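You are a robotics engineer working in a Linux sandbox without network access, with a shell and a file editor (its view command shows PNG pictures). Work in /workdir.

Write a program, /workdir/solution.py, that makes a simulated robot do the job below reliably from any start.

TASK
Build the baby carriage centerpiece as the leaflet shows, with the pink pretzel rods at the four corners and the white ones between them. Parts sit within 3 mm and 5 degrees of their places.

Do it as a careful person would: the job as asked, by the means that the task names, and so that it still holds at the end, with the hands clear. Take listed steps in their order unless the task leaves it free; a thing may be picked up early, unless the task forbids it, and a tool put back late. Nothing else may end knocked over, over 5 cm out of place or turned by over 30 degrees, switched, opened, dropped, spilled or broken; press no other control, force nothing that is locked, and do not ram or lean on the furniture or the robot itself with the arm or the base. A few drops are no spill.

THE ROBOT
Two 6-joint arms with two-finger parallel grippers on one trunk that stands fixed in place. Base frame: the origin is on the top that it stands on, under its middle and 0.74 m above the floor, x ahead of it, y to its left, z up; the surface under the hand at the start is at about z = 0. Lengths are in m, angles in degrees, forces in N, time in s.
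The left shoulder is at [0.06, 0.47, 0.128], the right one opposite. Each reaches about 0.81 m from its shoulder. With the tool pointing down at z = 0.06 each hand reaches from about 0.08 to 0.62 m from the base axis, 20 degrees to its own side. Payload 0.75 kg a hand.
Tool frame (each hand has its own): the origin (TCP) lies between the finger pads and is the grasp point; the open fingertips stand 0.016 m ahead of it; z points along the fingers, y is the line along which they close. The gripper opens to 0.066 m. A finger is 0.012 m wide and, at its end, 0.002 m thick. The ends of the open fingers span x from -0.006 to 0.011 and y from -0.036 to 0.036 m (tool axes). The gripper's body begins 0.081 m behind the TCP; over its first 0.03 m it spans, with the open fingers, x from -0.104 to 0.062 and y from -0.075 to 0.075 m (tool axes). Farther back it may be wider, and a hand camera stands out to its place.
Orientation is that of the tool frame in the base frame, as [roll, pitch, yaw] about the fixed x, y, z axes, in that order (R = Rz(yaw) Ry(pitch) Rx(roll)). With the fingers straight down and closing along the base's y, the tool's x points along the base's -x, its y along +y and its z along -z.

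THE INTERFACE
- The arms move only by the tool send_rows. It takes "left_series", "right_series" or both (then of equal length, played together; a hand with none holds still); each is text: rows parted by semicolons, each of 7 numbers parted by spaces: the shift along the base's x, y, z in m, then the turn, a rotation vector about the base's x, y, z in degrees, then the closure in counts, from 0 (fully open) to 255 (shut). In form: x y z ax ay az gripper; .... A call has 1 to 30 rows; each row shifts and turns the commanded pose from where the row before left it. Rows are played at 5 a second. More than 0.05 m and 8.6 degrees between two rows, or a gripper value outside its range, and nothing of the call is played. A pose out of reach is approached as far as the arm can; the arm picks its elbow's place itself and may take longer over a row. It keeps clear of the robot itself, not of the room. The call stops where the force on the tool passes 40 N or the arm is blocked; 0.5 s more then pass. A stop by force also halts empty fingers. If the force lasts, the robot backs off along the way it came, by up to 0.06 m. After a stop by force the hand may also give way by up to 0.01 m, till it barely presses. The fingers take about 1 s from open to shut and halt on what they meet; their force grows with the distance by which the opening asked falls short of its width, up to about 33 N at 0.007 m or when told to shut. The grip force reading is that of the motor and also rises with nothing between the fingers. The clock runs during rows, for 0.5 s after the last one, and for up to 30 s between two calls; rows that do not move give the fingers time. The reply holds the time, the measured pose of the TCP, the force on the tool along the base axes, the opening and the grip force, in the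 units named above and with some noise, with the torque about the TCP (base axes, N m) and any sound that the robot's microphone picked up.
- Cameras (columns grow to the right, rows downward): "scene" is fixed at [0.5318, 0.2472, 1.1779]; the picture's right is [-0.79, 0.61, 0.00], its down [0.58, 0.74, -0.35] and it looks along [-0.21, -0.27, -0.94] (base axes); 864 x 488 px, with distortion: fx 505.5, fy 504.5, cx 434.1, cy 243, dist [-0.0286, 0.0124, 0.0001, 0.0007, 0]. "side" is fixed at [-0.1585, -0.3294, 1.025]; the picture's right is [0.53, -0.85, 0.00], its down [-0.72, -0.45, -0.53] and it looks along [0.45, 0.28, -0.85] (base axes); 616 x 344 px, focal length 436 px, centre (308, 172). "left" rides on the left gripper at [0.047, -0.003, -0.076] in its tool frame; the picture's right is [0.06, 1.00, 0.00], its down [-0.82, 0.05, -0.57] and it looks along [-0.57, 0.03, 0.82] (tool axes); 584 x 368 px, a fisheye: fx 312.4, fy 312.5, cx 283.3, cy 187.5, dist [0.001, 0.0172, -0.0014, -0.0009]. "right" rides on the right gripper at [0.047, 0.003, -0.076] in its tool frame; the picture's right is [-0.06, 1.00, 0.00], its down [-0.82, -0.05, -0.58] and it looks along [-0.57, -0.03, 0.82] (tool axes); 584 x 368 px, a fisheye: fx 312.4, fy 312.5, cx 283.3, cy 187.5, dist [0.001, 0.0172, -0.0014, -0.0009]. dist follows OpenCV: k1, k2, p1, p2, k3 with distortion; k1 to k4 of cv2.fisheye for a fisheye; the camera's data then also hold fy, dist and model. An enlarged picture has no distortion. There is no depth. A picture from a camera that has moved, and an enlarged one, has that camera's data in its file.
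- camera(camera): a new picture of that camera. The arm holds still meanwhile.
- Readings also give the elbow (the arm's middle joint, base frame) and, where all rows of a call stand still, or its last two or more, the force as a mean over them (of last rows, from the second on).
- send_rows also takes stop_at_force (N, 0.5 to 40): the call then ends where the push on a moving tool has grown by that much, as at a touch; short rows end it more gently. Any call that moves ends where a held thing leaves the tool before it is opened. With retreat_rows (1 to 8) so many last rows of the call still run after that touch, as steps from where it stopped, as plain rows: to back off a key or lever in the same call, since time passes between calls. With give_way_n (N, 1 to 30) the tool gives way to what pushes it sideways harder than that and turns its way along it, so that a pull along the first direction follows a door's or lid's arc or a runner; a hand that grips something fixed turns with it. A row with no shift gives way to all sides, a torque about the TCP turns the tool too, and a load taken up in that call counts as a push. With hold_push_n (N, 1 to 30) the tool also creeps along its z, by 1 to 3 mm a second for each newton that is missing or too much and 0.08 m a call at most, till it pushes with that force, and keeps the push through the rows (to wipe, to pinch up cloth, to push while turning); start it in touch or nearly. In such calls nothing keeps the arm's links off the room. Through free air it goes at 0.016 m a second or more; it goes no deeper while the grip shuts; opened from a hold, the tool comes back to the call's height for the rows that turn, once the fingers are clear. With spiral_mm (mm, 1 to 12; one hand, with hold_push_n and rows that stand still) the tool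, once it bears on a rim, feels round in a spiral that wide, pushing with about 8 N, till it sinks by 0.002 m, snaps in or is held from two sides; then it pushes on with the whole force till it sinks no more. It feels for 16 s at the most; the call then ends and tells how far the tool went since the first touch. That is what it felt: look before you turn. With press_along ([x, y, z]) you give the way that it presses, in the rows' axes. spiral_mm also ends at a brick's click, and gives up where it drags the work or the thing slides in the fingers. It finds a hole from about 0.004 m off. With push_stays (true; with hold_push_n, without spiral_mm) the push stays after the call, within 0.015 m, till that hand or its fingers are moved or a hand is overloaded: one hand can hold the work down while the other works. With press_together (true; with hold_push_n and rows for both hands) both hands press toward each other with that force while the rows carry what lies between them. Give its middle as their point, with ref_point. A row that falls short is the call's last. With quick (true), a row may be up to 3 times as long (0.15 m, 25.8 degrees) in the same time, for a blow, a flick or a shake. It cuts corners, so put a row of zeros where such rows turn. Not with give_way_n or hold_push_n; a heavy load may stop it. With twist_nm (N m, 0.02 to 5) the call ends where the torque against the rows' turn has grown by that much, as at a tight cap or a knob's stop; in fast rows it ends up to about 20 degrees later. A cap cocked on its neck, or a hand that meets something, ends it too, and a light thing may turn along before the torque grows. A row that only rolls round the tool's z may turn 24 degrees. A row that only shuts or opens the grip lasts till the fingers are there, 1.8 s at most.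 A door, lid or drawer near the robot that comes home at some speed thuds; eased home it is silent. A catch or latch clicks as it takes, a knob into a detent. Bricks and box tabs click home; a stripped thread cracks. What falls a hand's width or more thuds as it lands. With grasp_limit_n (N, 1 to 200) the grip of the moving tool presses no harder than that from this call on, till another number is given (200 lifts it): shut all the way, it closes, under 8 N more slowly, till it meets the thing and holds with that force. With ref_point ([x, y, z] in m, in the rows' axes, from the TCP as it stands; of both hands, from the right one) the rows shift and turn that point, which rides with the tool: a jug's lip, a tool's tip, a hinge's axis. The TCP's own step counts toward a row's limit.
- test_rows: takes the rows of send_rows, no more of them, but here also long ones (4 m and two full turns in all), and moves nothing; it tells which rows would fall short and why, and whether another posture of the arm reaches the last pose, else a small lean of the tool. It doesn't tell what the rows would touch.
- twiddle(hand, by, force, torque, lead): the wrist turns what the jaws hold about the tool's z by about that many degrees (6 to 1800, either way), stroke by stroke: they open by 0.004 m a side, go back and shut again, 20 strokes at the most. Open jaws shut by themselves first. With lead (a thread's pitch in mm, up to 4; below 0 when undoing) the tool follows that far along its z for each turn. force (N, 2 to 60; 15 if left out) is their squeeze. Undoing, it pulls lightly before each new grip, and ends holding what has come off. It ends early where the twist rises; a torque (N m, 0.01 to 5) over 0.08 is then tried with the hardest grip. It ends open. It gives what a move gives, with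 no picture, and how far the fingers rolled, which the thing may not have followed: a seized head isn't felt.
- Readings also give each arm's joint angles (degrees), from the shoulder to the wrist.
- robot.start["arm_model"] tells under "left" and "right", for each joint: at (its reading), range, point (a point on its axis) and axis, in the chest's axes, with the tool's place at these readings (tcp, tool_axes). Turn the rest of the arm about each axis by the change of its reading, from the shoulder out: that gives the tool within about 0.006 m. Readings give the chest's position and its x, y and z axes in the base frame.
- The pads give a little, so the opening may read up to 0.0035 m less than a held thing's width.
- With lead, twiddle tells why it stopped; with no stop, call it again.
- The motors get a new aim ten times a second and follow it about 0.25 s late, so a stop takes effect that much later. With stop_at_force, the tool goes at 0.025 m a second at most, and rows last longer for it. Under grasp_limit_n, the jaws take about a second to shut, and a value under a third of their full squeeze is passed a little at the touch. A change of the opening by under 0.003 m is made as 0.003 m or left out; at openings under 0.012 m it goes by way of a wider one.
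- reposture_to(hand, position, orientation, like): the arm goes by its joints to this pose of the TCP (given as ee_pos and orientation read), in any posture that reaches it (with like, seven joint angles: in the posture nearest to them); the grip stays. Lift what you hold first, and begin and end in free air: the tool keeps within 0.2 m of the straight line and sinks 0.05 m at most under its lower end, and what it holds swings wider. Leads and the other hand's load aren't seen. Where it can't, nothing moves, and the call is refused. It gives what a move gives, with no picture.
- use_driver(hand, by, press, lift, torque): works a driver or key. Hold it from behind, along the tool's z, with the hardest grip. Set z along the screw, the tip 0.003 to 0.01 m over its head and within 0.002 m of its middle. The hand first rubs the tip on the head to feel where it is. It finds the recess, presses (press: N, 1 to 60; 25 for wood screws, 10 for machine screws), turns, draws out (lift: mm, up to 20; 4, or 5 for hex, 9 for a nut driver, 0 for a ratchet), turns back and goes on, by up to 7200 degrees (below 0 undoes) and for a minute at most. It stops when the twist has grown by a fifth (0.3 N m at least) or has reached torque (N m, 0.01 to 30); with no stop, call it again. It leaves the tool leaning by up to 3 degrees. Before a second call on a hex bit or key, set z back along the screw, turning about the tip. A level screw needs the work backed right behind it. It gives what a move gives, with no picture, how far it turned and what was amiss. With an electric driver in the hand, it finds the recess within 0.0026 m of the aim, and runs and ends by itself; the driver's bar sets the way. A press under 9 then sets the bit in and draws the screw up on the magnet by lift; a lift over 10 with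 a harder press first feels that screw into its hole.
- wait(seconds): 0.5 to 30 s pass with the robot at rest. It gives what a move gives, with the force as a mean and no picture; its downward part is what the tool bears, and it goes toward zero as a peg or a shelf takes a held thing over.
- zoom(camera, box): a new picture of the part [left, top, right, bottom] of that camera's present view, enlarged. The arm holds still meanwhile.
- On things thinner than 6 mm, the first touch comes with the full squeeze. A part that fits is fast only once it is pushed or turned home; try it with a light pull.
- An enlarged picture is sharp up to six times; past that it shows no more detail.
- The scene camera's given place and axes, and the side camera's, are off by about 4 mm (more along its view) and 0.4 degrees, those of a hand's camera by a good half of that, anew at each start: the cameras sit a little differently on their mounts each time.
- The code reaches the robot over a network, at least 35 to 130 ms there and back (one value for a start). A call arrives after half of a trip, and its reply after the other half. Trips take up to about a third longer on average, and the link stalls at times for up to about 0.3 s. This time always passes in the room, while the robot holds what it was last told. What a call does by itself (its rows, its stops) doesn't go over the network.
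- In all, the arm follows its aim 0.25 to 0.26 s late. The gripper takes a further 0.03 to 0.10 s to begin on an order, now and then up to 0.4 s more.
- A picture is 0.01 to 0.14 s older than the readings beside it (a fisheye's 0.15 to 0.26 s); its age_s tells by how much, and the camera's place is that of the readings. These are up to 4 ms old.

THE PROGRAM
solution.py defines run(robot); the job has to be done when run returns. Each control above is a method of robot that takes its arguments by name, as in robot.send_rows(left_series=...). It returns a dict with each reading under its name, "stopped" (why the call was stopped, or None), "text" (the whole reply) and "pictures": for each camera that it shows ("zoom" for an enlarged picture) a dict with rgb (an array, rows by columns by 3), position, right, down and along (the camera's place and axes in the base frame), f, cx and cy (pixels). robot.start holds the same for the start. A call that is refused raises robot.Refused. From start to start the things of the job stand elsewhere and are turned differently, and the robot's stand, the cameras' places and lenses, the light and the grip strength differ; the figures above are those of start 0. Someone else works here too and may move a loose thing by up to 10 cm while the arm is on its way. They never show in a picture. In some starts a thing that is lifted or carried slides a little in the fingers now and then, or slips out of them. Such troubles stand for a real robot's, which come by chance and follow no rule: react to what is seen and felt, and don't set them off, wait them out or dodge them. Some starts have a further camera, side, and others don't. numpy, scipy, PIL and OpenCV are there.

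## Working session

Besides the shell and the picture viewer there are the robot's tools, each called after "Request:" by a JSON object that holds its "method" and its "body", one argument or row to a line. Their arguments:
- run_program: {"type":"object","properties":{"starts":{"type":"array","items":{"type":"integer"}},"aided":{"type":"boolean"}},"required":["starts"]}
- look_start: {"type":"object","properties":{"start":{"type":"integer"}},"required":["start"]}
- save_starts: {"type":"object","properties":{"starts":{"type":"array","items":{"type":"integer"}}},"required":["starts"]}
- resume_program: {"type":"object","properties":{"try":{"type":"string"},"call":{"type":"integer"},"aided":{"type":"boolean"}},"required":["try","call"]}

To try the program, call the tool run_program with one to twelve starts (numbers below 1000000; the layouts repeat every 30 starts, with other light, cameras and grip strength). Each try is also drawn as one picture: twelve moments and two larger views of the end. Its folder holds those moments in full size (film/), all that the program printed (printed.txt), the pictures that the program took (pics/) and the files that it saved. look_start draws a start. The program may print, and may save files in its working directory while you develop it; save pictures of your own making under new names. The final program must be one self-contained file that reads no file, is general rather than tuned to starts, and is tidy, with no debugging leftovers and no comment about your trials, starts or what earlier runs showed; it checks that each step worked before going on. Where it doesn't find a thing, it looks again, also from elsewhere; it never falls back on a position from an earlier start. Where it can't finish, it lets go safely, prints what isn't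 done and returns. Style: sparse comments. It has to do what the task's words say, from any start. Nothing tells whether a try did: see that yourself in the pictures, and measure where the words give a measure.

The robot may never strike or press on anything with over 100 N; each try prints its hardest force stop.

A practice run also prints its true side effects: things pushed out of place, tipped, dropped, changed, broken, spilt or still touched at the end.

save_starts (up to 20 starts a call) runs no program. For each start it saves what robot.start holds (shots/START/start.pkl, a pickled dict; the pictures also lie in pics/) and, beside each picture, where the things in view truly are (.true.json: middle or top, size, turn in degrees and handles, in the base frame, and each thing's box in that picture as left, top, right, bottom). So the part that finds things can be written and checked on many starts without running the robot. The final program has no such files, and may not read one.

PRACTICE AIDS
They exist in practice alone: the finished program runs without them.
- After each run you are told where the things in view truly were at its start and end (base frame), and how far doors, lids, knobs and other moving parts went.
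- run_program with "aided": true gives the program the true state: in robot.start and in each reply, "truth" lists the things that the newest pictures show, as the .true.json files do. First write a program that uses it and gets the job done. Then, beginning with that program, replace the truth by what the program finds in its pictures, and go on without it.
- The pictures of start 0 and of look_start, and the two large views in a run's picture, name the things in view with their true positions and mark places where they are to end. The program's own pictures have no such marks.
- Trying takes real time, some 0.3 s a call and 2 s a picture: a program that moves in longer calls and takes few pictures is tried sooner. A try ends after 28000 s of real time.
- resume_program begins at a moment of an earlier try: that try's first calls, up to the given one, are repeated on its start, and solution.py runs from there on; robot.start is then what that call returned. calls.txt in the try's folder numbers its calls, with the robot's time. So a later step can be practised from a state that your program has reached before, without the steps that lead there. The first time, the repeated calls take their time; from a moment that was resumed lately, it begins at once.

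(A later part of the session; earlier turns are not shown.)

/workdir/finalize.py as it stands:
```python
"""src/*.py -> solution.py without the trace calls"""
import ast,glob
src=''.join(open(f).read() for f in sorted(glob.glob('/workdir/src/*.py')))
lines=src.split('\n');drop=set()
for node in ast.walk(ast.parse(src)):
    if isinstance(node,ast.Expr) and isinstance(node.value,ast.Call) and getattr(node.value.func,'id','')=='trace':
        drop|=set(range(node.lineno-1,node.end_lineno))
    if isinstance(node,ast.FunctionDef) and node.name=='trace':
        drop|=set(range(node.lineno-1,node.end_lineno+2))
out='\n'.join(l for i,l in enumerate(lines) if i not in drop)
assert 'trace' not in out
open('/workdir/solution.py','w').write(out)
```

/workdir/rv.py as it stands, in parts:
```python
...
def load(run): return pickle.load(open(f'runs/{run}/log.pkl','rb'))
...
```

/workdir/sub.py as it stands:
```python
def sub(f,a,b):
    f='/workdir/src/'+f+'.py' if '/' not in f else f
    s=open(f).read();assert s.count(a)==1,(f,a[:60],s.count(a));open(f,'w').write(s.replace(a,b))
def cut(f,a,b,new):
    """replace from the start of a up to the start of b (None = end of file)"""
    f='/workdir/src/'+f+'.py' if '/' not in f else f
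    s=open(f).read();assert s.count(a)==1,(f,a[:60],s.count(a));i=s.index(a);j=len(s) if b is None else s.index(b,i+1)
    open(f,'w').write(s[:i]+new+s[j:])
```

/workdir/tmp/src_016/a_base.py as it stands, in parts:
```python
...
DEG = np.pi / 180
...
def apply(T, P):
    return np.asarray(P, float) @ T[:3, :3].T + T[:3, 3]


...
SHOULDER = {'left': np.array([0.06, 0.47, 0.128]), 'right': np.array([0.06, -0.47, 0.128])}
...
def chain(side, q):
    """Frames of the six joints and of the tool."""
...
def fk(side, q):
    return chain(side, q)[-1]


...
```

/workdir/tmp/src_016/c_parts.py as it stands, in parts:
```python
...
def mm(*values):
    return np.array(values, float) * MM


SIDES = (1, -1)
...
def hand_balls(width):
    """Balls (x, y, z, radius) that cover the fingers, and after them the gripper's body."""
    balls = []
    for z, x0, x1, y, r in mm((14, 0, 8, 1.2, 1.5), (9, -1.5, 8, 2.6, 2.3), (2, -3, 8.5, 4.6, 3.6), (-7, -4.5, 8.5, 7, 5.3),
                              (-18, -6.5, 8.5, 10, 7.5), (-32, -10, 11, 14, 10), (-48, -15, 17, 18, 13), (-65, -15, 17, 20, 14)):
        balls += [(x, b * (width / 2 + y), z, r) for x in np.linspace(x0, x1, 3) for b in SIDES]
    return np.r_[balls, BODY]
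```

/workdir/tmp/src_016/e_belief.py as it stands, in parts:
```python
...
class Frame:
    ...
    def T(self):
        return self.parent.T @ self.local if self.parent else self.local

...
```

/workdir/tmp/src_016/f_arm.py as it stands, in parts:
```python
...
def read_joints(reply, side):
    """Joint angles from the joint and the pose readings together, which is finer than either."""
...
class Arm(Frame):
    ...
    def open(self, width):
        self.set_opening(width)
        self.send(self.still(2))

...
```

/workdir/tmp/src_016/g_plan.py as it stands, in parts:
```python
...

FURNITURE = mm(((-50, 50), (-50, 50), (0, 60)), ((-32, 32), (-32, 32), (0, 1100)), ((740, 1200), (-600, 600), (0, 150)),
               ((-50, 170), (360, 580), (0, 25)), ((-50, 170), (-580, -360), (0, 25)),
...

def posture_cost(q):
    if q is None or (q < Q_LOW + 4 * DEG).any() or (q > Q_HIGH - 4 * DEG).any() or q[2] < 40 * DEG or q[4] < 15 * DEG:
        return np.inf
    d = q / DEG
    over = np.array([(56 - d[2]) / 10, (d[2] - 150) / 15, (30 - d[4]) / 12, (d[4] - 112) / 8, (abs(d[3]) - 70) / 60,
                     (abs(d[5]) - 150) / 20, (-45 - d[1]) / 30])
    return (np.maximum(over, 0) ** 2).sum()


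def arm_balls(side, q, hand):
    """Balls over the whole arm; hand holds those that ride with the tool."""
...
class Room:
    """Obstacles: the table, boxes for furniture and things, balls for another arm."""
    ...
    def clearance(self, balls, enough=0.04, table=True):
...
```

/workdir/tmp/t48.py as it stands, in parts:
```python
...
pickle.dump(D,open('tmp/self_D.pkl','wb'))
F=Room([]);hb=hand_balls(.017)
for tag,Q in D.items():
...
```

View /workdir/tmp/a.png

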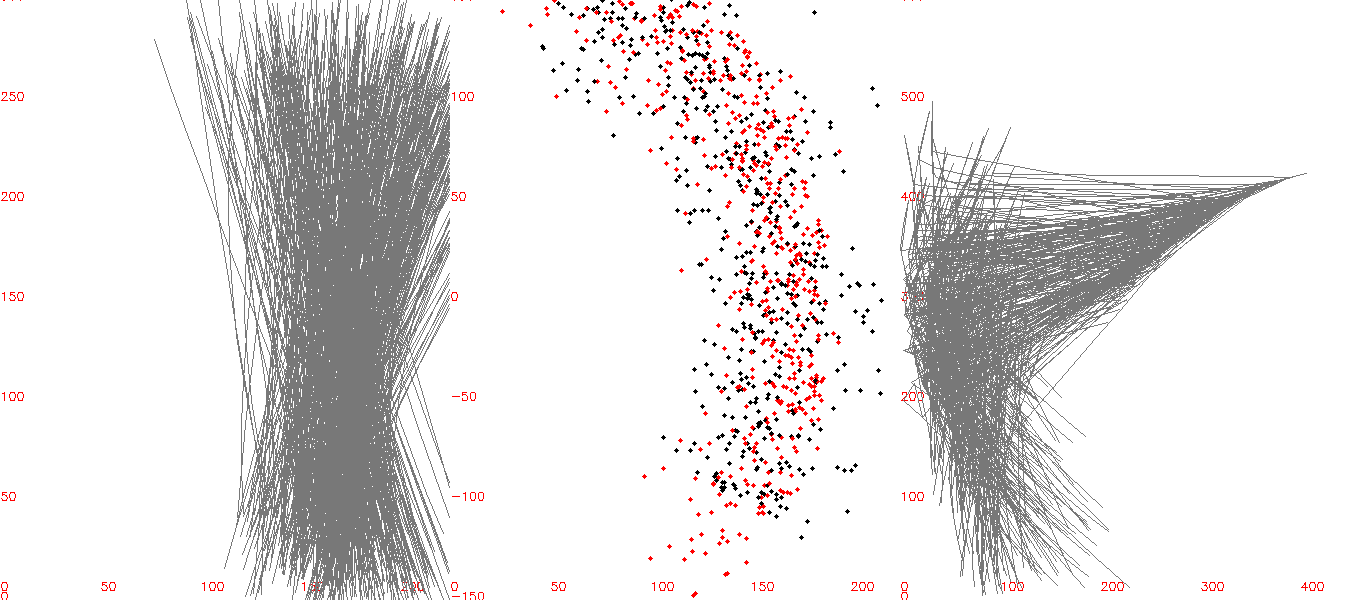

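```bash
cd /workdir && cat > tmp/t52.py <<'E'
from dev import *
from scipy.optimize import least_squares
D=pickle.load(open('tmp/self_D.pkl','rb'));S=SHOULDER['right']*(1,1,0)
tag=sys.argv[1];Q=D[tag];T=np.array([fk('right',q) for q in Q]);rng=np.random.default_rng(int(sys.argv[2]))
NH,NB=6,3
def res(p):
    H=p[:4*NH].reshape(-1,4);B=p[4*NH:].reshape(-1,4)
    P=np.einsum('nij,hj->nhi',T[:,:3,:3],H[:,:3])+T[:,None,:3,3]
    d=np.linalg.norm(P[:,:,None]-B[None,None,:,:3],axis=3)-H[None,:,None,3]-B[None,None,:,3]
    return np.r_[d.min((1,2))*1e3,(p-p0)*15]
best=None
for k in range(12):
    H=np.array([(0,0,-.01,.02),(0,.04,-.1,.04),(0,-.04,-.1,.04),(-.07,0,-.11,.035),(.04,0,-.09,.03),(0,0,-.18,.04)])+rng.normal(size=(6,4))*.01
    c=S if tag=='base' else np.zeros(3)
    B=np.array([(*c[:2],z,.07 if tag=='base' else .04) for z in (0.02,.1,.2)])+rng.normal(size=(3,4))*.02
    p0=np.r_[H.ravel(),B.ravel()]
    r=least_squares(res,p0,loss='soft_l1',f_scale=3,max_nfev=40)
    if best is None or r.cost<best.cost: best=r
e=res(best.x)[:len(Q)];print(tag,np.percentile(e,[0,5,25,50,75,95,100]).round(1));np.set_printoptions(precision=0);print(best.x.reshape(-1,4)*1e3)
E
(./py tmp/t52.py base 0 > tmp/o1.txt &); ./py tmp/t52.py pole 0; sleep 15; cat tmp/o1.txt
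```

```text
pole [-17.8  -9.5  -4.2  -0.1   3.8  16.3  31.6]
[[   1.   25.  -35.   41.]
 [  -2.   57. -103.   29.]
 [   8.  -68. -102.   33.]
 [-104.   -1. -109.   20.]
 [  66.   -4. -116.    8.]
 [   4.   -2. -177.   38.]
 [ -15.    9.   52.   53.]
 [ -28.    6.  127.   35.]
 [ -71.   10.  226.   46.]]
base [-15.5  -7.4  -2.6   0.1   2.6   5.9  21.2]
[[   0.   35.   -6.   25.]
 [   0.   40.  -61.   46.]
 [  -1.  -39.  -40.   39.]
 [ -88.   -8. -179.   68.]
 [  75.    1.  -99.    7.]
 [  -0.  -42.  -88.   49.]
 [  63. -482.   -7.   42.]
 [  91. -448.   53.   69.]
 [ 105. -497.   62.   56.]]
```

```bash
cd /workdir && cat > tmp/t53.py <<'E'
from dev import *
from scipy.optimize import least_squares
D=pickle.load(open('tmp/self_D.pkl','rb'));S=SHOULDER['right']*(1,1,0)
np.set_printoptions(precision=0)
for tag in('base','pole'):
  for wd in (.017,.066):
    Q=D[tag];hb=hand_balls(wd);B=np.array([arm_balls('right',q,hb) for q in Q])[:,:-2]
    P=B[...,:3]-(S if tag=='base' else 0);r=B[...,3]
    def res(p):
        d=[]
        for x0,x1,y,z0,z1,m in p.reshape(-1,6):
            e=np.abs(P-((x0+x1)/2,0,(z0+z1)/2))-((x1-x0)/2,y,(z1-z0)/2)
            d.append((np.sqrt((np.maximum(e,0)**2).sum(2))+np.minimum(e.max(2),0)-r-m).min(1))
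        return np.r_[np.min(d,0)*1e3,(p-p0)*20]
    p0=np.array([-.05,.08,.06,0,.08,.02, -.05,.04,.04,0,.2,.02] if tag=='base' else [-.04,.04,.04,0,.05,.02, -.06,-.02,.015,0,.18,.02, -.12,-.06,.015,.18,.4,.02])
    f=least_squares(res,p0,loss='soft_l1',f_scale=3,max_nfev=40)
    print(tag,wd,np.percentile(res(f.x)[:len(Q)],[0,5,25,50,75,95,100]).round(1));print(f.x.reshape(-1,6)*1e3)
E
./py tmp/t53.py
```

```text
base 0.017 [-20.  -9.  -2.  -0.   2.   6.  10.]
[[-50. 151. 123.  87.  77.  -6.]
 [-50.  18.  94.  -0. 140.  -7.]]
base 0.066 [-25.  -9.  -3.   0.   3.   6.  11.]
[[-50.  60.  37.  -0.  56.  51.]
 [-50.  70. 125.   0. 137. -33.]]
pole 0.017 [-24. -13.  -5.   0.   4.  16.  28.]
[[ -40.   83.   86.   67.   83.  -17.]
 [ -60. -103. -125.    0.  175.  155.]
 [-120.  -47.  -19.  180.  307.   10.]]
pole 0.066 [-24. -14.  -4.   0.   4.  13.  26.]
[[ -21.  -13.  -13.    0.   37.   69.]
 [ -60.  -56.  -36.   -0.  203.   56.]
 [-120.  -52.  -33.  180.  307.   21.]]
```

```bash
cd /workdir && cat > tmp/t54.py <<'E'
from state import *
L=load('016_start35')
for e in L:
    if e[0]=='call' and 412<e[1]<424 and e[2] in('send_rows','reposture_to'):
        r=e[4];print(e[1],list(e[3])[0][:5],r['left_ee_pos'],r['right_ee_pos'],r['left_joint angles'],[l[-150:] for l in r['text'].split('\n') if 'reach' in l])
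        if e[1]==420:
            q=read_joints(r,'left');fr=chain('left',q);T=fr[-1];print([f[:3,3].round(3) for f in fr]);print(T[:3,:3].round(2))
            for p in mm((-104,0,-110),(-88,0,-179),(0,75,-100),(0,-75,-100),(62,0,-90)): print(p,apply(T,p).round(3))
E
./py tmp/t54.py
```

```text
414 left_ [0.2132, -0.0093, 0.0317] [0.1773, -0.4722, 0.2978] [87.8, 30.1, 0.0, 98.5, -59.8, 51.4, -67.4] []
415 right [0.2129, -0.0096, 0.0325] [0.2614, -0.1468, 0.1397] [87.9, 30.0, 0.0, 98.5, -59.8, 51.5, -67.4] []
416 right [0.2129, -0.0096, 0.0326] [0.2606, -0.1473, 0.1383] [87.9, 30.0, 0.0, 98.5, -59.8, 51.5, -67.4] []
417 right [0.2129, -0.0097, 0.0333] [0.1786, -0.4747, 0.2959] [87.9, 29.9, 0.0, 98.4, -59.8, 51.5, -67.4] []
418 right [0.2129, -0.0097, 0.0334] [0.1786, -0.4748, 0.2963] [87.9, 29.9, 0.0, 98.4, -59.8, 51.5, -67.4] []
420 left_ [0.2129, -0.0098, 0.0335] [0.1785, -0.4748, 0.2962] [87.9, 29.9, 0.0, 98.4, -59.8, 51.6, -67.4] ["left hand out of reach, approached as far as the arm can: row 1 (row 1: the arm would meet the robot's body; short by 0.007 m and 1.0 degrees)"]
[array([0.06, 0.47, 0.13]), array([0.06, 0.47, 0.13]), array([0.07, 0.27, 0.36]), array([0.07, 0.11, 0.23]), array([0.08, 0.03, 0.17]), array([0.15, 0.01, 0.1 ]), array([ 0.21, -0.01,  0.03])]
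[[ 0.68 -0.27  0.68]
 [-0.16 -0.96 -0.22]
 [ 0.72  0.04 -0.7 ]]
[-0.1   0.   -0.11] [0.07 0.03 0.04]
[-0.09  0.   -0.18] [0.03 0.04 0.1 ]
[ 0.    0.07 -0.1 ] [ 0.12 -0.06  0.11]
[ 0.   -0.07 -0.1 ] [0.16 0.08 0.1 ]
[ 0.06  0.   -0.09] [0.19 0.   0.14]
421 left_ [0.2128, -0.0098, 0.0336] [0.1785, -0.4748, 0.2962] [87.9, 29.9, 0.0, 98.4, -59.8, 51.6, -67.4] ["left hand out of reach, approached as far as the arm can: row 1 (row 1: the arm would meet the robot's body; short by 0.009 m and 1.0 degrees)"]
423 left_ [0.2128, -0.0098, 0.0337] [0.1785, -0.4748, 0.2962] [87.9, 29.9, 0.0, 98.4, -59.8, 51.6, -67.4] ["left hand out of reach, approached as far as the arm can: row 1 (row 1: the arm would meet the robot's body; short by 0.01 m and 1.0 degrees)"]
```

```bash
cd /workdir && cat > tmp/e3.py <<'E'
from sub import *
cut('g_plan','FURNITURE =','def posture_cost','''# The leaning mast, the things at the table's far side and the arms' bases, with the berth that the robot gives itself.
FURNITURE = mm(((-62, 62), (-62, 62), (0, 85)), ((-75, 15), (-40, 40), (0, 200)), ((-135, -10), (-40, 40), (200, 420)),
               ((-330, -70), (-40, 40), (420, 1100)), ((740, 1200), (-600, 600), (0, 150)),
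               *[((-50, x), (b * 470 - y, b * 470 + y), (0, z)) for b in SIDES
                 for x, y, z in ((170, 110, 25), (168, 50, 90), (145, 82, 90), (120, 62, 170))])


''')
E
./py tmp/e3.py; sed -i 's/hb=hand_balls(.017)/hb=hand_balls(.066)/' tmp/t48.py; ./py tmp/t48.py | grep -v "  q"
```

```text
base 532 [-33.34 -12.33  -5.29  -2.09   1.26   6.85  17.  ]
pole 231 [-75.88 -59.87 -42.14 -29.75 -22.4  -13.64  -3.54]
```

```bash
cd /workdir && cat > tmp/e3.py <<'E'
from sub import *
cut('g_plan','FURNITURE =','               *[','''FURNITURE = mm(((-57, 57), (-57, 57), (0, 75)), ((740, 1200), (-600, 600), (0, 150)),
               *[((-0.28 * z - 55, -0.28 * z + 22), (-26, 26), (z, z + 120)) for z in range(0, 720, 120)],
''')
E
./py tmp/e3.py; ./py tmp/t48.py | grep -v "  q"; ./py - <<'E'
from dev import *
F=Room([])
for s,q in(('left',[-87.9,29.9,98.4,59.8,51.6,67.4]),('right',[121,6,90,-38,106,42])):
    for sg in (1,-1):
        qq=np.array(q)*DEG*(1,1,1,sg,1,sg);print(s,fk(s,qq)[:3,3].round(2),F.clearance(arm_balls(s,qq,hand_balls(.055)),1,False))
E
sed -n '/^37 /,/^223 /p' runs/016_start32/trace.txt | grep -vE "vantage" | cut -c1-130 | head -60
```

```text
base 532 [-33.34 -12.33  -5.29  -2.09   1.26   6.85  17.  ]
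pole 231 [-44.75 -36.5  -20.93 -14.49  -8.44  -1.52   7.69]
left [ 0.21 -0.01  0.03] -0.009878042190103391
left [-0.06 -0.02  0.03] -0.03816840961254403
right [-0.   -0.14  0.24] 0.003967614078283575
right [-0.21 -0.26  0.24] 0.06249715839421506
37 59s lifted 3.0
42 74s watch [0.81 0.92] [0.85 0.75] [72.07  3.99] 0.39 [ 0.41 -0.86  0.28]
46 78s watch [0.83 0.9 ] [0.85 0.77] [61.3   0.67] 0.29 [-0.19  0.18  0.03]
49 80s watch [0.84 0.86] [0.86 0.76] [58.5  0.5] 0.24 [ 0.1  -0.1  -0.19]
52 83s rethink long panel 2 0.83 0.68 [-0.09  2.42  2.49  2.56  0.33  0.17]
52 83s watch [0.83 0.92] [0.85 0.8 ] [55.16  2.11] 0.27 [ 0.08 -0.08 -0.01]
52 83s peck 0 0.16
56 87s watch [0.84 0.89] [0.86 0.78] [58.76  3.64] 0.22 [ 0.73 -0.14 -0.08]
60 90s watch [0.83 0.92] [0.87 0.77] [56.52  2.79] 0.21 [ 0.07 -0.01  0.25]
64 94s watch [0.83 0.91] [0.85 0.77] [57.38  1.76] 0.19 [ 0.1   0.04 -0.22]
67 97s rethink long panel 2 0.83 0.68 [ 0.39  2.59  2.43  2.81  0.26 -0.08]
67 97s watch [0.83 0.91] [0.86 0.81] [55.14  2.13] 0.25 [ 0.41 -0.05 -0.18]
67 97s peck 1 0.14
71 101s watch [0.83 0.95] [0.86 0.8 ] [60.22  2.55] 0.21 [ 0.38 -0.15  0.12]
75 105s watch [0.83 0.93] [0.85 0.76] [59.87  2.63] 0.19 [ 0.36 -0.12  0.12]
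78 107s watch [0.83 0.9 ] [0.85 0.77] [58.72  2.06] 0.18 [ 0.22 -0.07 -0.14]
81 110s rethink long panel 2 0.84 0.68 [0.1  2.76 2.39 3.11 0.31 0.03]
81 110s watch [0.83 0.91] [0.86 0.79] [55.12  3.65] 0.23 [ 0.69 -0.06 -0.13]
81 110s peck 2 0.12
84 112s watch [0.82 0.9 ] [0.85 0.75] [57.81  1.13] 0.19 [ 0.28 -0.09 -0.14]
87 114s watch [0.84 0.87] [0.86 0.76] [59.05  0.51] 0.17 [ 0.24 -0.04 -0.2 ]
90 117s rethink long panel 2 0.83 0.67 [0.24 2.54 2.52 2.78 0.31 0.04]
90 117s watch [0.84 0.92] [0.86 0.79] [55.08  1.82] 0.23 [ 0.22 -0.05  0.01]
90 117s peck 3 0.08
94 125s watch [0.83 0.91] [0.91 0.76] [68.87  3.88] 0.28 [ 0.9  -0.07  0.03]
98 129s watch [0.85 0.93] [0.89 0.77] [63.88  1.49] 0.2 [ 0.11 -0.06  0.02]
102 132s watch [0.86 0.9 ] [0.88 0.75] [57.38  0.81] 0.18 [ 0.1   0.02 -0.04]
105 134s watch [0.86 0.91] [0.89 0.78] [57.67  0.9 ] 0.16 [ 0.05 -0.06 -0.02]
109 138s watch [0.85 0.91] [0.89 0.76] [57.96  0.58] 0.15 [ 0.13  0.03 -0.03]
112 141s rethink long panel 2 0.85 0.69 [0.18 2.36 2.17 2.57 0.31 0.16]
112 141s watch [0.86 0.94] [0.9  0.79] [55.16  1.64] 0.21 [ 0.09 -0.04  0.08]
112 141s peck 4 0.16
116 145s watch [0.85 0.92] [0.9  0.79] [59.83  2.45] 0.18 [0.31 0.01 0.22]
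120 149s watch [0.86 0.93] [0.89 0.77] [57.77  1.12] 0.16 [0.05 0.01 0.18]
123 151s watch [0.84 0.92] [0.9  0.75] [56.99  0.78] 0.15 [ 0.09  0.09 -0.07]
126 153s rethink long panel 2 0.86 0.51 [-0.08 -0.5   1.74 -0.44  0.3  -0.  ]
126 153s watch [0.85 0.92] [0.9  0.79] [55.01  1.73] 0.21 [ 0.35 -0.01 -0.15]
126 153s peck 5 0.01
129 155s watch [0.86 0.94] [0.88 0.77] [59.06  2.4 ] 0.17 [ 0.35 -0.08  0.15]
133 159s watch [0.87 0.91] [0.89 0.79] [57.21  3.38] 0.16 [ 0.21 -0.04  0.14]
137 163s watch [0.86 0.9 ] [0.89 0.76] [57.69  1.66] 0.15 [-0.18  0.05 -0.09]
140 166s rethink long panel 2 0.85 0.72 [-0.92  2.24  1.94  2.32  0.25  0.14]
140 166s watch [0.85 0.9 ] [0.9 0.8] [55.13  3.28] 0.21 [-0.07 -0.03  0.08]
140 166s peck 6 0.13
144 169s watch [0.84 0.91] [0.88 0.77] [59.95  4.54] 0.17 [ 0.63 -0.13  0.06]
148 173s watch [0.85 0.91] [0.9  0.76] [58.7  2.7] 0.16 [ 0.29 -0.02  0.11]
151 175s watch [0.86 0.95] [0.9  0.76] [57.73  1.41] 0.14 [ 0.1  -0.02  0.05]
154 178s rethink long panel 2 0.85 0.53 [-0.   -0.68  1.97 -0.6   0.26  0.22]
154 178s watch [0.86 0.92] [0.91 0.79] [55.07  3.06] 0.2 [ 0.47 -0.01  0.28]
154 178s peck 7 0.07
157 181s watch [0.82 0.93] [0.9  0.77] [71.13  5.32] 0.24 [1.09 0.03 0.38]
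161 185s watch [0.86 0.92] [0.88 0.78] [59.51  1.74] 0.18 [ 0.02  0.05 -0.  ]
164 187s watch [0.86 0.95] [0.9  0.75] [57.84  2.14] 0.16 [ 0.22 -0.07 -0.01]
167 189s watch [0.86 0.91] [0.9  0.76] [57.98  1.81] 0.14 [ 0.13 -0.12 -0.02]
170 191s watch [0.85 0.93] [0.89 0.75] [57.75  1.61] 0.13 [ 0.14 -0.08 -0.02]
173 193s rethink long panel 2 0.83 0.69 [0.26 2.08 1.83 2.14 0.15 0.13]
173 193s watch [0.85 0.93] [0.9  0.78] [55.06  2.02] 0.2 [-0.42 -0.02  0.13]
173 193s peck 8 0.06
177 197s watch [0.86 0.93] [0.88 0.76] [57.61  1.97] 0.17 [ 0.36  0.08 -0.2 ]
181 201s watch [0.86 0.92] [0.9  0.75] [58.81  1.05] 0.15 [ 0.26 -0.12  0.11]
```

```bash
cd /workdir; ls; wc -l src/*; cat build.sh
```

```text
build.sh
calib.py
dev.py
finalize.py
mont.py
pics
plt.py
py
restore.py
runs
rv.py
shots
solution.py
src
start0
state.py
sub.py
tmp
   151 src/a_base.py
   360 src/b_vision.py
   312 src/c_parts.py
    86 src/d_search.py
   134 src/e_belief.py
   179 src/f_arm.py
   143 src/g_plan.py
   371 src/h_world.py
   629 src/i_job.py
    16 src/j_run.py
  2381 total
#!/bin/bash
# ./build.sh [experiment file]: dev build; ./build.sh final: clean build
cd /workdir
if [ "$1" = final ]; then python3 finalize.py; else cat src/*.py tmp/devhead.py $1 > solution.py; fi
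python3 -c "import ast;ast.parse(open('/workdir/solution.py').read())" && wc -l solution.py
```

```bash
cd /workdir; cat src/a_base.py src/f_arm.py
```

```text
"""Builds the baby carriage centerpiece: model-based vision steers two soft arms through the leaflet's ten steps."""
from contextlib import suppress
from functools import cached_property

import cv2
import numpy as np
from scipy import ndimage
from scipy.linalg import block_diag
from scipy.spatial import ConvexHull
from scipy.spatial.distance import cdist
from scipy.spatial.transform import Rotation

MM = 0.001
DEG = np.pi / 180
EX, EY, EZ = np.eye(3)


class Failed(Exception):
    pass


def trace(*words):
    pass


def cheapest(options, count=1):
    return sorted((o for o in options if o[0] < np.inf), key=lambda o: o[0])[:count]


# ---------------------------------------------------------------- poses

def unit(v):
    v = np.asarray(v, float)
    return v / np.maximum(np.linalg.norm(v, axis=-1, keepdims=True), 1e-12)


def rot(v):
    return cv2.Rodrigues(np.asarray(v, float))[0]


def rotvec(R):
    return Rotation.from_matrix(R[:3, :3]).as_rotvec()


def pose(p=(0, 0, 0), R=None):
    T = np.eye(4)
    T[:3, 3] = p
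    if R is not None:
        T[:3, :3] = R
    return T


def shift(x=0.0, y=0.0, z=0.0):
    return pose((x, y, z))


def turn(axis, angle):
    return pose(R=rot(np.asarray(axis, float) * angle))


def flat(x, y, yaw, z=0.0):
    return pose((x, y, z), rot(EZ * yaw))


def inv(T):
    R = T[:3, :3].T
    return pose(-R @ T[:3, 3], R)


def apply(T, P):
    return np.asarray(P, float) @ T[:3, :3].T + T[:3, 3]


def yaw_of(T):
    return np.arctan2(T[1, 0], T[0, 0])


def wrap(a, period=2 * np.pi):
    return (a + period / 2) % period - period / 2


def twist(v):
    return pose(v[:3], rot(v[3:]))


def untwist(T):
    return np.r_[T[:3, 3], rotvec(T)]


def gap(A, B):
    return np.linalg.norm(A[:3, 3] - B[:3, 3]), np.linalg.norm(rotvec(inv(A) @ B))


def blend(A, B, s):
    return pose(A[:3, 3] + s * (B[:3, 3] - A[:3, 3]), A[:3, :3] @ rot(s * rotvec(inv(A) @ B)))


def tool_pose(p, along, closing):
    z = unit(along)
    y = unit(np.asarray(closing, float) - z * np.dot(closing, z))
    return pose(p, np.c_[np.cross(y, z), y, z])


# ---------------------------------------------------------------- kinematics

SHOULDER = {'left': np.array([0.06, 0.47, 0.128]), 'right': np.array([0.06, -0.47, 0.128])}
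SPIN = {'left': np.array([-1, 1, 1, -1, 1, -1.0]), 'right': np.ones(6)}
ELBOW_X, UPPER, FORE, HAND = 0.0595, 0.3, 0.3, 0.1998
Q_LOW = np.array([-175, -104, 2, -175, -105, -175]) * DEG
Q_HIGH = np.array([175, 70, 178, 175, 126, 175]) * DEG


def chain(side, q):
    """Frames of the six joints and of the tool."""
    steps = (SHOULDER[side], (0, 0, 0), (ELBOW_X, 0, UPPER), (0, 0, 0.2), (0, 0, FORE - 0.2), (0, 0, 0.105))
    T, frames = np.eye(4), []
    for step, axis, angle in zip(steps, (EZ, EY, EY, EZ, EY, EZ), q):
        T = T @ pose(step, rot(axis * angle))
        frames.append(T)
    return frames + [T @ shift(z=HAND - 0.105)]


def fk(side, q):
    return chain(side, q)[-1]


def jacobian(side, q):
    frames = chain(side, q)
    axes = np.array([f[:3, k] for f, k in zip(frames, (2, 1, 1, 2, 1, 2))])
    arms = frames[-1][:3, 3] - np.array([f[:3, 3] for f in frames[:6]])
    return np.r_[np.cross(axes, arms).T, axes.T]


def ik(side, T, near=None):
    """Elbow-up joint angles for a tool pose, or None if it is out of reach."""
    w = T[:3, 3] - HAND * T[:3, 2] - SHOULDER[side]
    upper, lean = np.hypot(ELBOW_X, UPPER), np.arctan2(ELBOW_X, UPPER)
    c = (w @ w - upper ** 2 - FORE ** 2) / (2 * upper * FORE)
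    if abs(c) > 1:
        return None
    bend = np.arccos(c)
    q1 = np.arctan2(w[1], w[0])
    q2 = np.arctan2(np.hypot(w[0], w[1]), w[2]) - np.arctan2(FORE * np.sin(bend), upper + FORE * c) - lean
    q3 = bend + lean
    M = (rot(EZ * q1) @ rot(EY * (q2 + q3))).T @ T[:3, :3]
    q4, q5, q6 = np.arctan2(M[1, 2], M[0, 2]), np.arccos(np.clip(M[2, 2], -1, 1)), np.arctan2(M[2, 1], -M[2, 0])
    q = np.array([q1, q2, q3, q4, q5, q6])
    if near is None:
        return q
    both = [near + wrap(s - near) for s in (q, np.array([q1, q2, q3, q4 + np.pi, -q5, q6 + np.pi]))]
    return min(both, key=lambda s: np.abs(s - near).sum())


# ---------------------------------------------------------------- the arms

def read_pose(reply, side):
    return pose(reply[side + '_ee_pos'], Rotation.from_euler('xyz', reply[side + '_orientation'], degrees=True).as_matrix())


def read_joints(reply, side):
    """Joint angles from the joint and the pose readings together, which is finer than either."""
    q = np.array(reply[side + '_joint angles'])[[0, 1, 3, 4, 5, 6]] * DEG * SPIN[side]
    T, F = read_pose(reply, side), fk(side, q)
    weight = np.r_[[1 / 5e-5] * 3, [1 / (0.05 * DEG)] * 9]
    miss = np.r_[T[:3, 3] - F[:3, 3], rotvec(T[:3, :3] @ F[:3, :3].T), np.zeros(6)]
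    return q + np.linalg.lstsq(np.r_[jacobian(side, q), np.eye(6)] * weight[:, None], miss * weight, rcond=None)[0]


def loads(side, q):
    """Rough gravity torques on the joints, in N m."""
    frames = chain(side, q)
    places = np.array([f[:3, 3] for f in frames])
    axes = np.array([f[:3, k] for f, k in zip(frames, (2, 1, 1, 2, 1, 2))])
    masses = [(1, 8.0, 0.3 * places[1] + 0.7 * places[2]), (2, 7.0, (places[2] + places[4]) / 2),
              (4, 7.0, 0.55 * places[4] + 0.45 * places[6])]
    return np.array([sum(w * axes[j] @ np.cross(c - places[j], -EZ) for last, w, c in masses if j <= last) for j in range(6)])


def friction(side, q):
    """Middle and half width of the band in which each joint may rest off its aim."""
    g = loads(side, q)
    middle = np.array([0, 0.2, 0, 0, 0, 0]) + np.array([0, 0.19, 0.12, 0.46, 0.46, 0]) * g
    half = np.array([0.14, 0.47, 0.48, 0.16, 0.22, 0.13]) + np.array([0, 0.09, 0, 0, 0, 0]) * np.abs(g)
    return middle * DEG, half * DEG


class Arm(Frame):
    """An arm. Its state is the offset of the true joint angles from those read; its frame is the true tool frame."""

    def __init__(self, robot, belief, side):
        self.robot, self.side, self.parent, self.belief = robot, side, None, belief
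        self.at = belief.grow(self, np.diag((np.array([1, 1.2, 1.2, 2.2, 2.5, 2.2]) * DEG) ** 2))
        self.offset, self.q, self.held, self.closure = np.zeros(6), read_joints(robot.start, side), None, 0
        self.width = self.hold = robot.start[side + '_gripper_width']
        self.limit = 200
        self.mount = inv(fk(side, self.q)) @ View(robot.start['pictures'][side]).T
        self.camera = Frame(belief, self, self.mount, spread(2, 2, 2.5, 0.25, 0.25, 0.25))
        self.command, self.aim, self.astray = None, None, True
        self.trim, self.trim_cov = np.zeros((6, 2)), np.tile(np.diag([0.08, 0.05]) ** 2 * DEG ** 2, (6, 1, 1))

    @property
    def joints(self):
        return self.q + self.offset

    @property
    def T(self):
        return fk(self.side, self.joints)

    def sensitivity(self):
        J = jacobian(self.side, self.joints)
        S = np.zeros((6, len(self.belief.P)))
        S[:, self.at] = np.r_[J[:3] + np.cross(self.T[:3, 3], J[3:].T).T, J[3:]]
        return S

    def correct(self, step):
        self.offset = self.offset + step

    def note(self, q):
        travel = np.abs(q - self.q)
        share = np.minimum((travel + 0.2 * travel.max()) / 0.5, 1)
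        self.loosen(np.diag((0.3 * DEG * share) ** 2 + (0.03 * DEG) ** 2 * np.minimum(travel / (0.3 * DEG), 1)))
        self.q = q

    def read(self, reply):
        self.note(read_joints(reply, self.side))
        self.width = reply[self.side + '_gripper_width']

    def band(self, q):
        middle, half = friction(self.side, q)
        return middle + self.trim[:, 0], np.maximum(half + self.trim[:, 1], 0.4 * half)

    def learn(self, lag, moved, way):
        """Updates each joint's band from how far it stayed off its aim after a move in free air."""
        middle, half = self.band(self.q)
        sweep = min(np.abs(moved[:3]).max() / 0.3, 1)
        self.trim_cov += np.diag([0.004 + 0.035 * sweep, 0.002 + 0.015 * sweep]) ** 2 * DEG ** 2
        miss = np.clip(lag - middle + way * half, -0.5 * DEG, 0.5 * DEG)
        for j in np.flatnonzero(way * (sweep < 0.15)):
            h, P = np.array([1, -way[j]]), self.trim_cov[j]
            gain = P @ h / (h @ P @ h + (0.14 * DEG) ** 2)
            self.trim[j] += gain * miss[j]
            P -= np.outer(gain, h @ P)

    def resync(self):
        """Gives the arm an absolute aim; rows only ever add to it."""
        self.astray = False
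        T = fk(self.side, self.q - self.band(self.q)[0])
        angles = np.round(Rotation.from_matrix(T[:3, :3]).as_euler('xyz', degrees=True), 1)
        self.command = pose(np.round(T[:3, 3], 4), Rotation.from_euler('xyz', angles, degrees=True).as_matrix())
        like = np.insert(self.q * SPIN[self.side], 2, 0) / DEG
        try:
            self.read(self.robot.reposture_to(hand=self.side, position=self.command[:3, 3].tolist(), orientation=angles.tolist(),
                                              like=like.round(1).tolist()))
        except self.robot.Refused:
            self.command = fk(self.side, self.q)
        self.aim = ik(self.side, self.command, self.q)

    def rows_to(self, aim):
        aim = np.r_[aim[:2], max(aim[2], 22 * DEG), aim[3:]]
        goal, rows = fk(self.side, aim), []
        distance, angle = gap(self.command, goal)
        for left in range(int(max(distance / 0.048, angle / (8.3 * DEG))) + 1, 0, -1):
            T = blend(self.command, goal, 1 / left)
            step = np.round(T[:3, 3] - self.command[:3, 3], 4)
            spin = np.round(rotvec(T[:3, :3] @ self.command[:3, :3].T) / DEG, 1)
            self.command = pose(self.command[:3, 3] + step, rot(spin * DEG) @ self.command[:3, :3])
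            rows.append(' '.join([f'{v:.4f}' for v in step] + [f'{v:.1f}' for v in spin] + [str(self.closure)]))
        self.aim = ik(self.side, self.command, aim)
        return rows

    def send(self, rows, **options):
        for i in range(0, len(rows), 30):
            try:
                reply = self.robot.send_rows(**{self.side + '_series': ';'.join(rows[i:i + 30])}, **options)
                self.read(reply)
            except self.robot.Refused as refusal:
                reply = {'stopped': f'refused: {refusal}'}
            if reply['stopped']:
                self.command, self.aim, self.astray = fk(self.side, self.q), self.q.copy(), True
                return reply['stopped']

    def still(self, count):
        return [f'0 0 0 0 0 0 {self.closure}'] * count

    def follow(self, path, free=True):
        """Moves through postures, leading each joint by its friction; returns why it was stopped, if it was."""
        before, rows = self.q, []
        path = np.r_[[self.q], np.array(path) - self.offset]
        steps = np.diff(path, axis=0)
        ways = np.sign(steps) * (np.abs(steps).sum(0) > 0.02 * DEG)
        for q, way in zip(path, np.r_[ways[:1], ways]):
            middle, half = self.band(q)
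            rows += self.rows_to(q - middle + way * half)
        lead = self.aim
        stopped = self.send(rows + self.still(2) + self.rows_to(path[-1] - middle))
        trace('log', 'move', self.side, before, path[-1], self.q, lead, ways[-1], self.trim.copy(), free, len(rows), bool(self.held))
        if free and not stopped:
            self.learn(self.q - lead, self.q - before, ways[-1])
        if self.held and (stopped or self.width < self.hold - 1.5 * MM) and self.shut(self.limit) < 1.2 * MM:
            raise Dropped(self.held)
        return stopped

    def glide(self, goal, step=0.012, free=True):
        path = tool_line(self.side, self.joints, goal, step)
        if path is None:
            raise Failed(f'a pose is out of the {self.side} arm\'s reach')
        return self.follow(path, free)

    def settle(self, goal, near=0.8 * MM, tries=3):
        for _ in range(tries):
            distance, angle = gap(self.T, goal)
            if distance + 0.03 * angle < near or self.glide(goal):
                break

    def set_opening(self, width):
        self.closure = int(np.clip(round(255 * (1 - width / OPEN)), 0, 255))

    def open(self, width):
        self.set_opening(width)
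        self.send(self.still(2))

    def shut(self, limit):
        self.closure, self.limit = 255, limit
        for _ in range(8):
            before = self.width
            self.send(self.still(3), grasp_limit_n=limit)
            if abs(self.width - before) < 0.5 * MM:
                break
        self.hold = self.width
        return self.width
```

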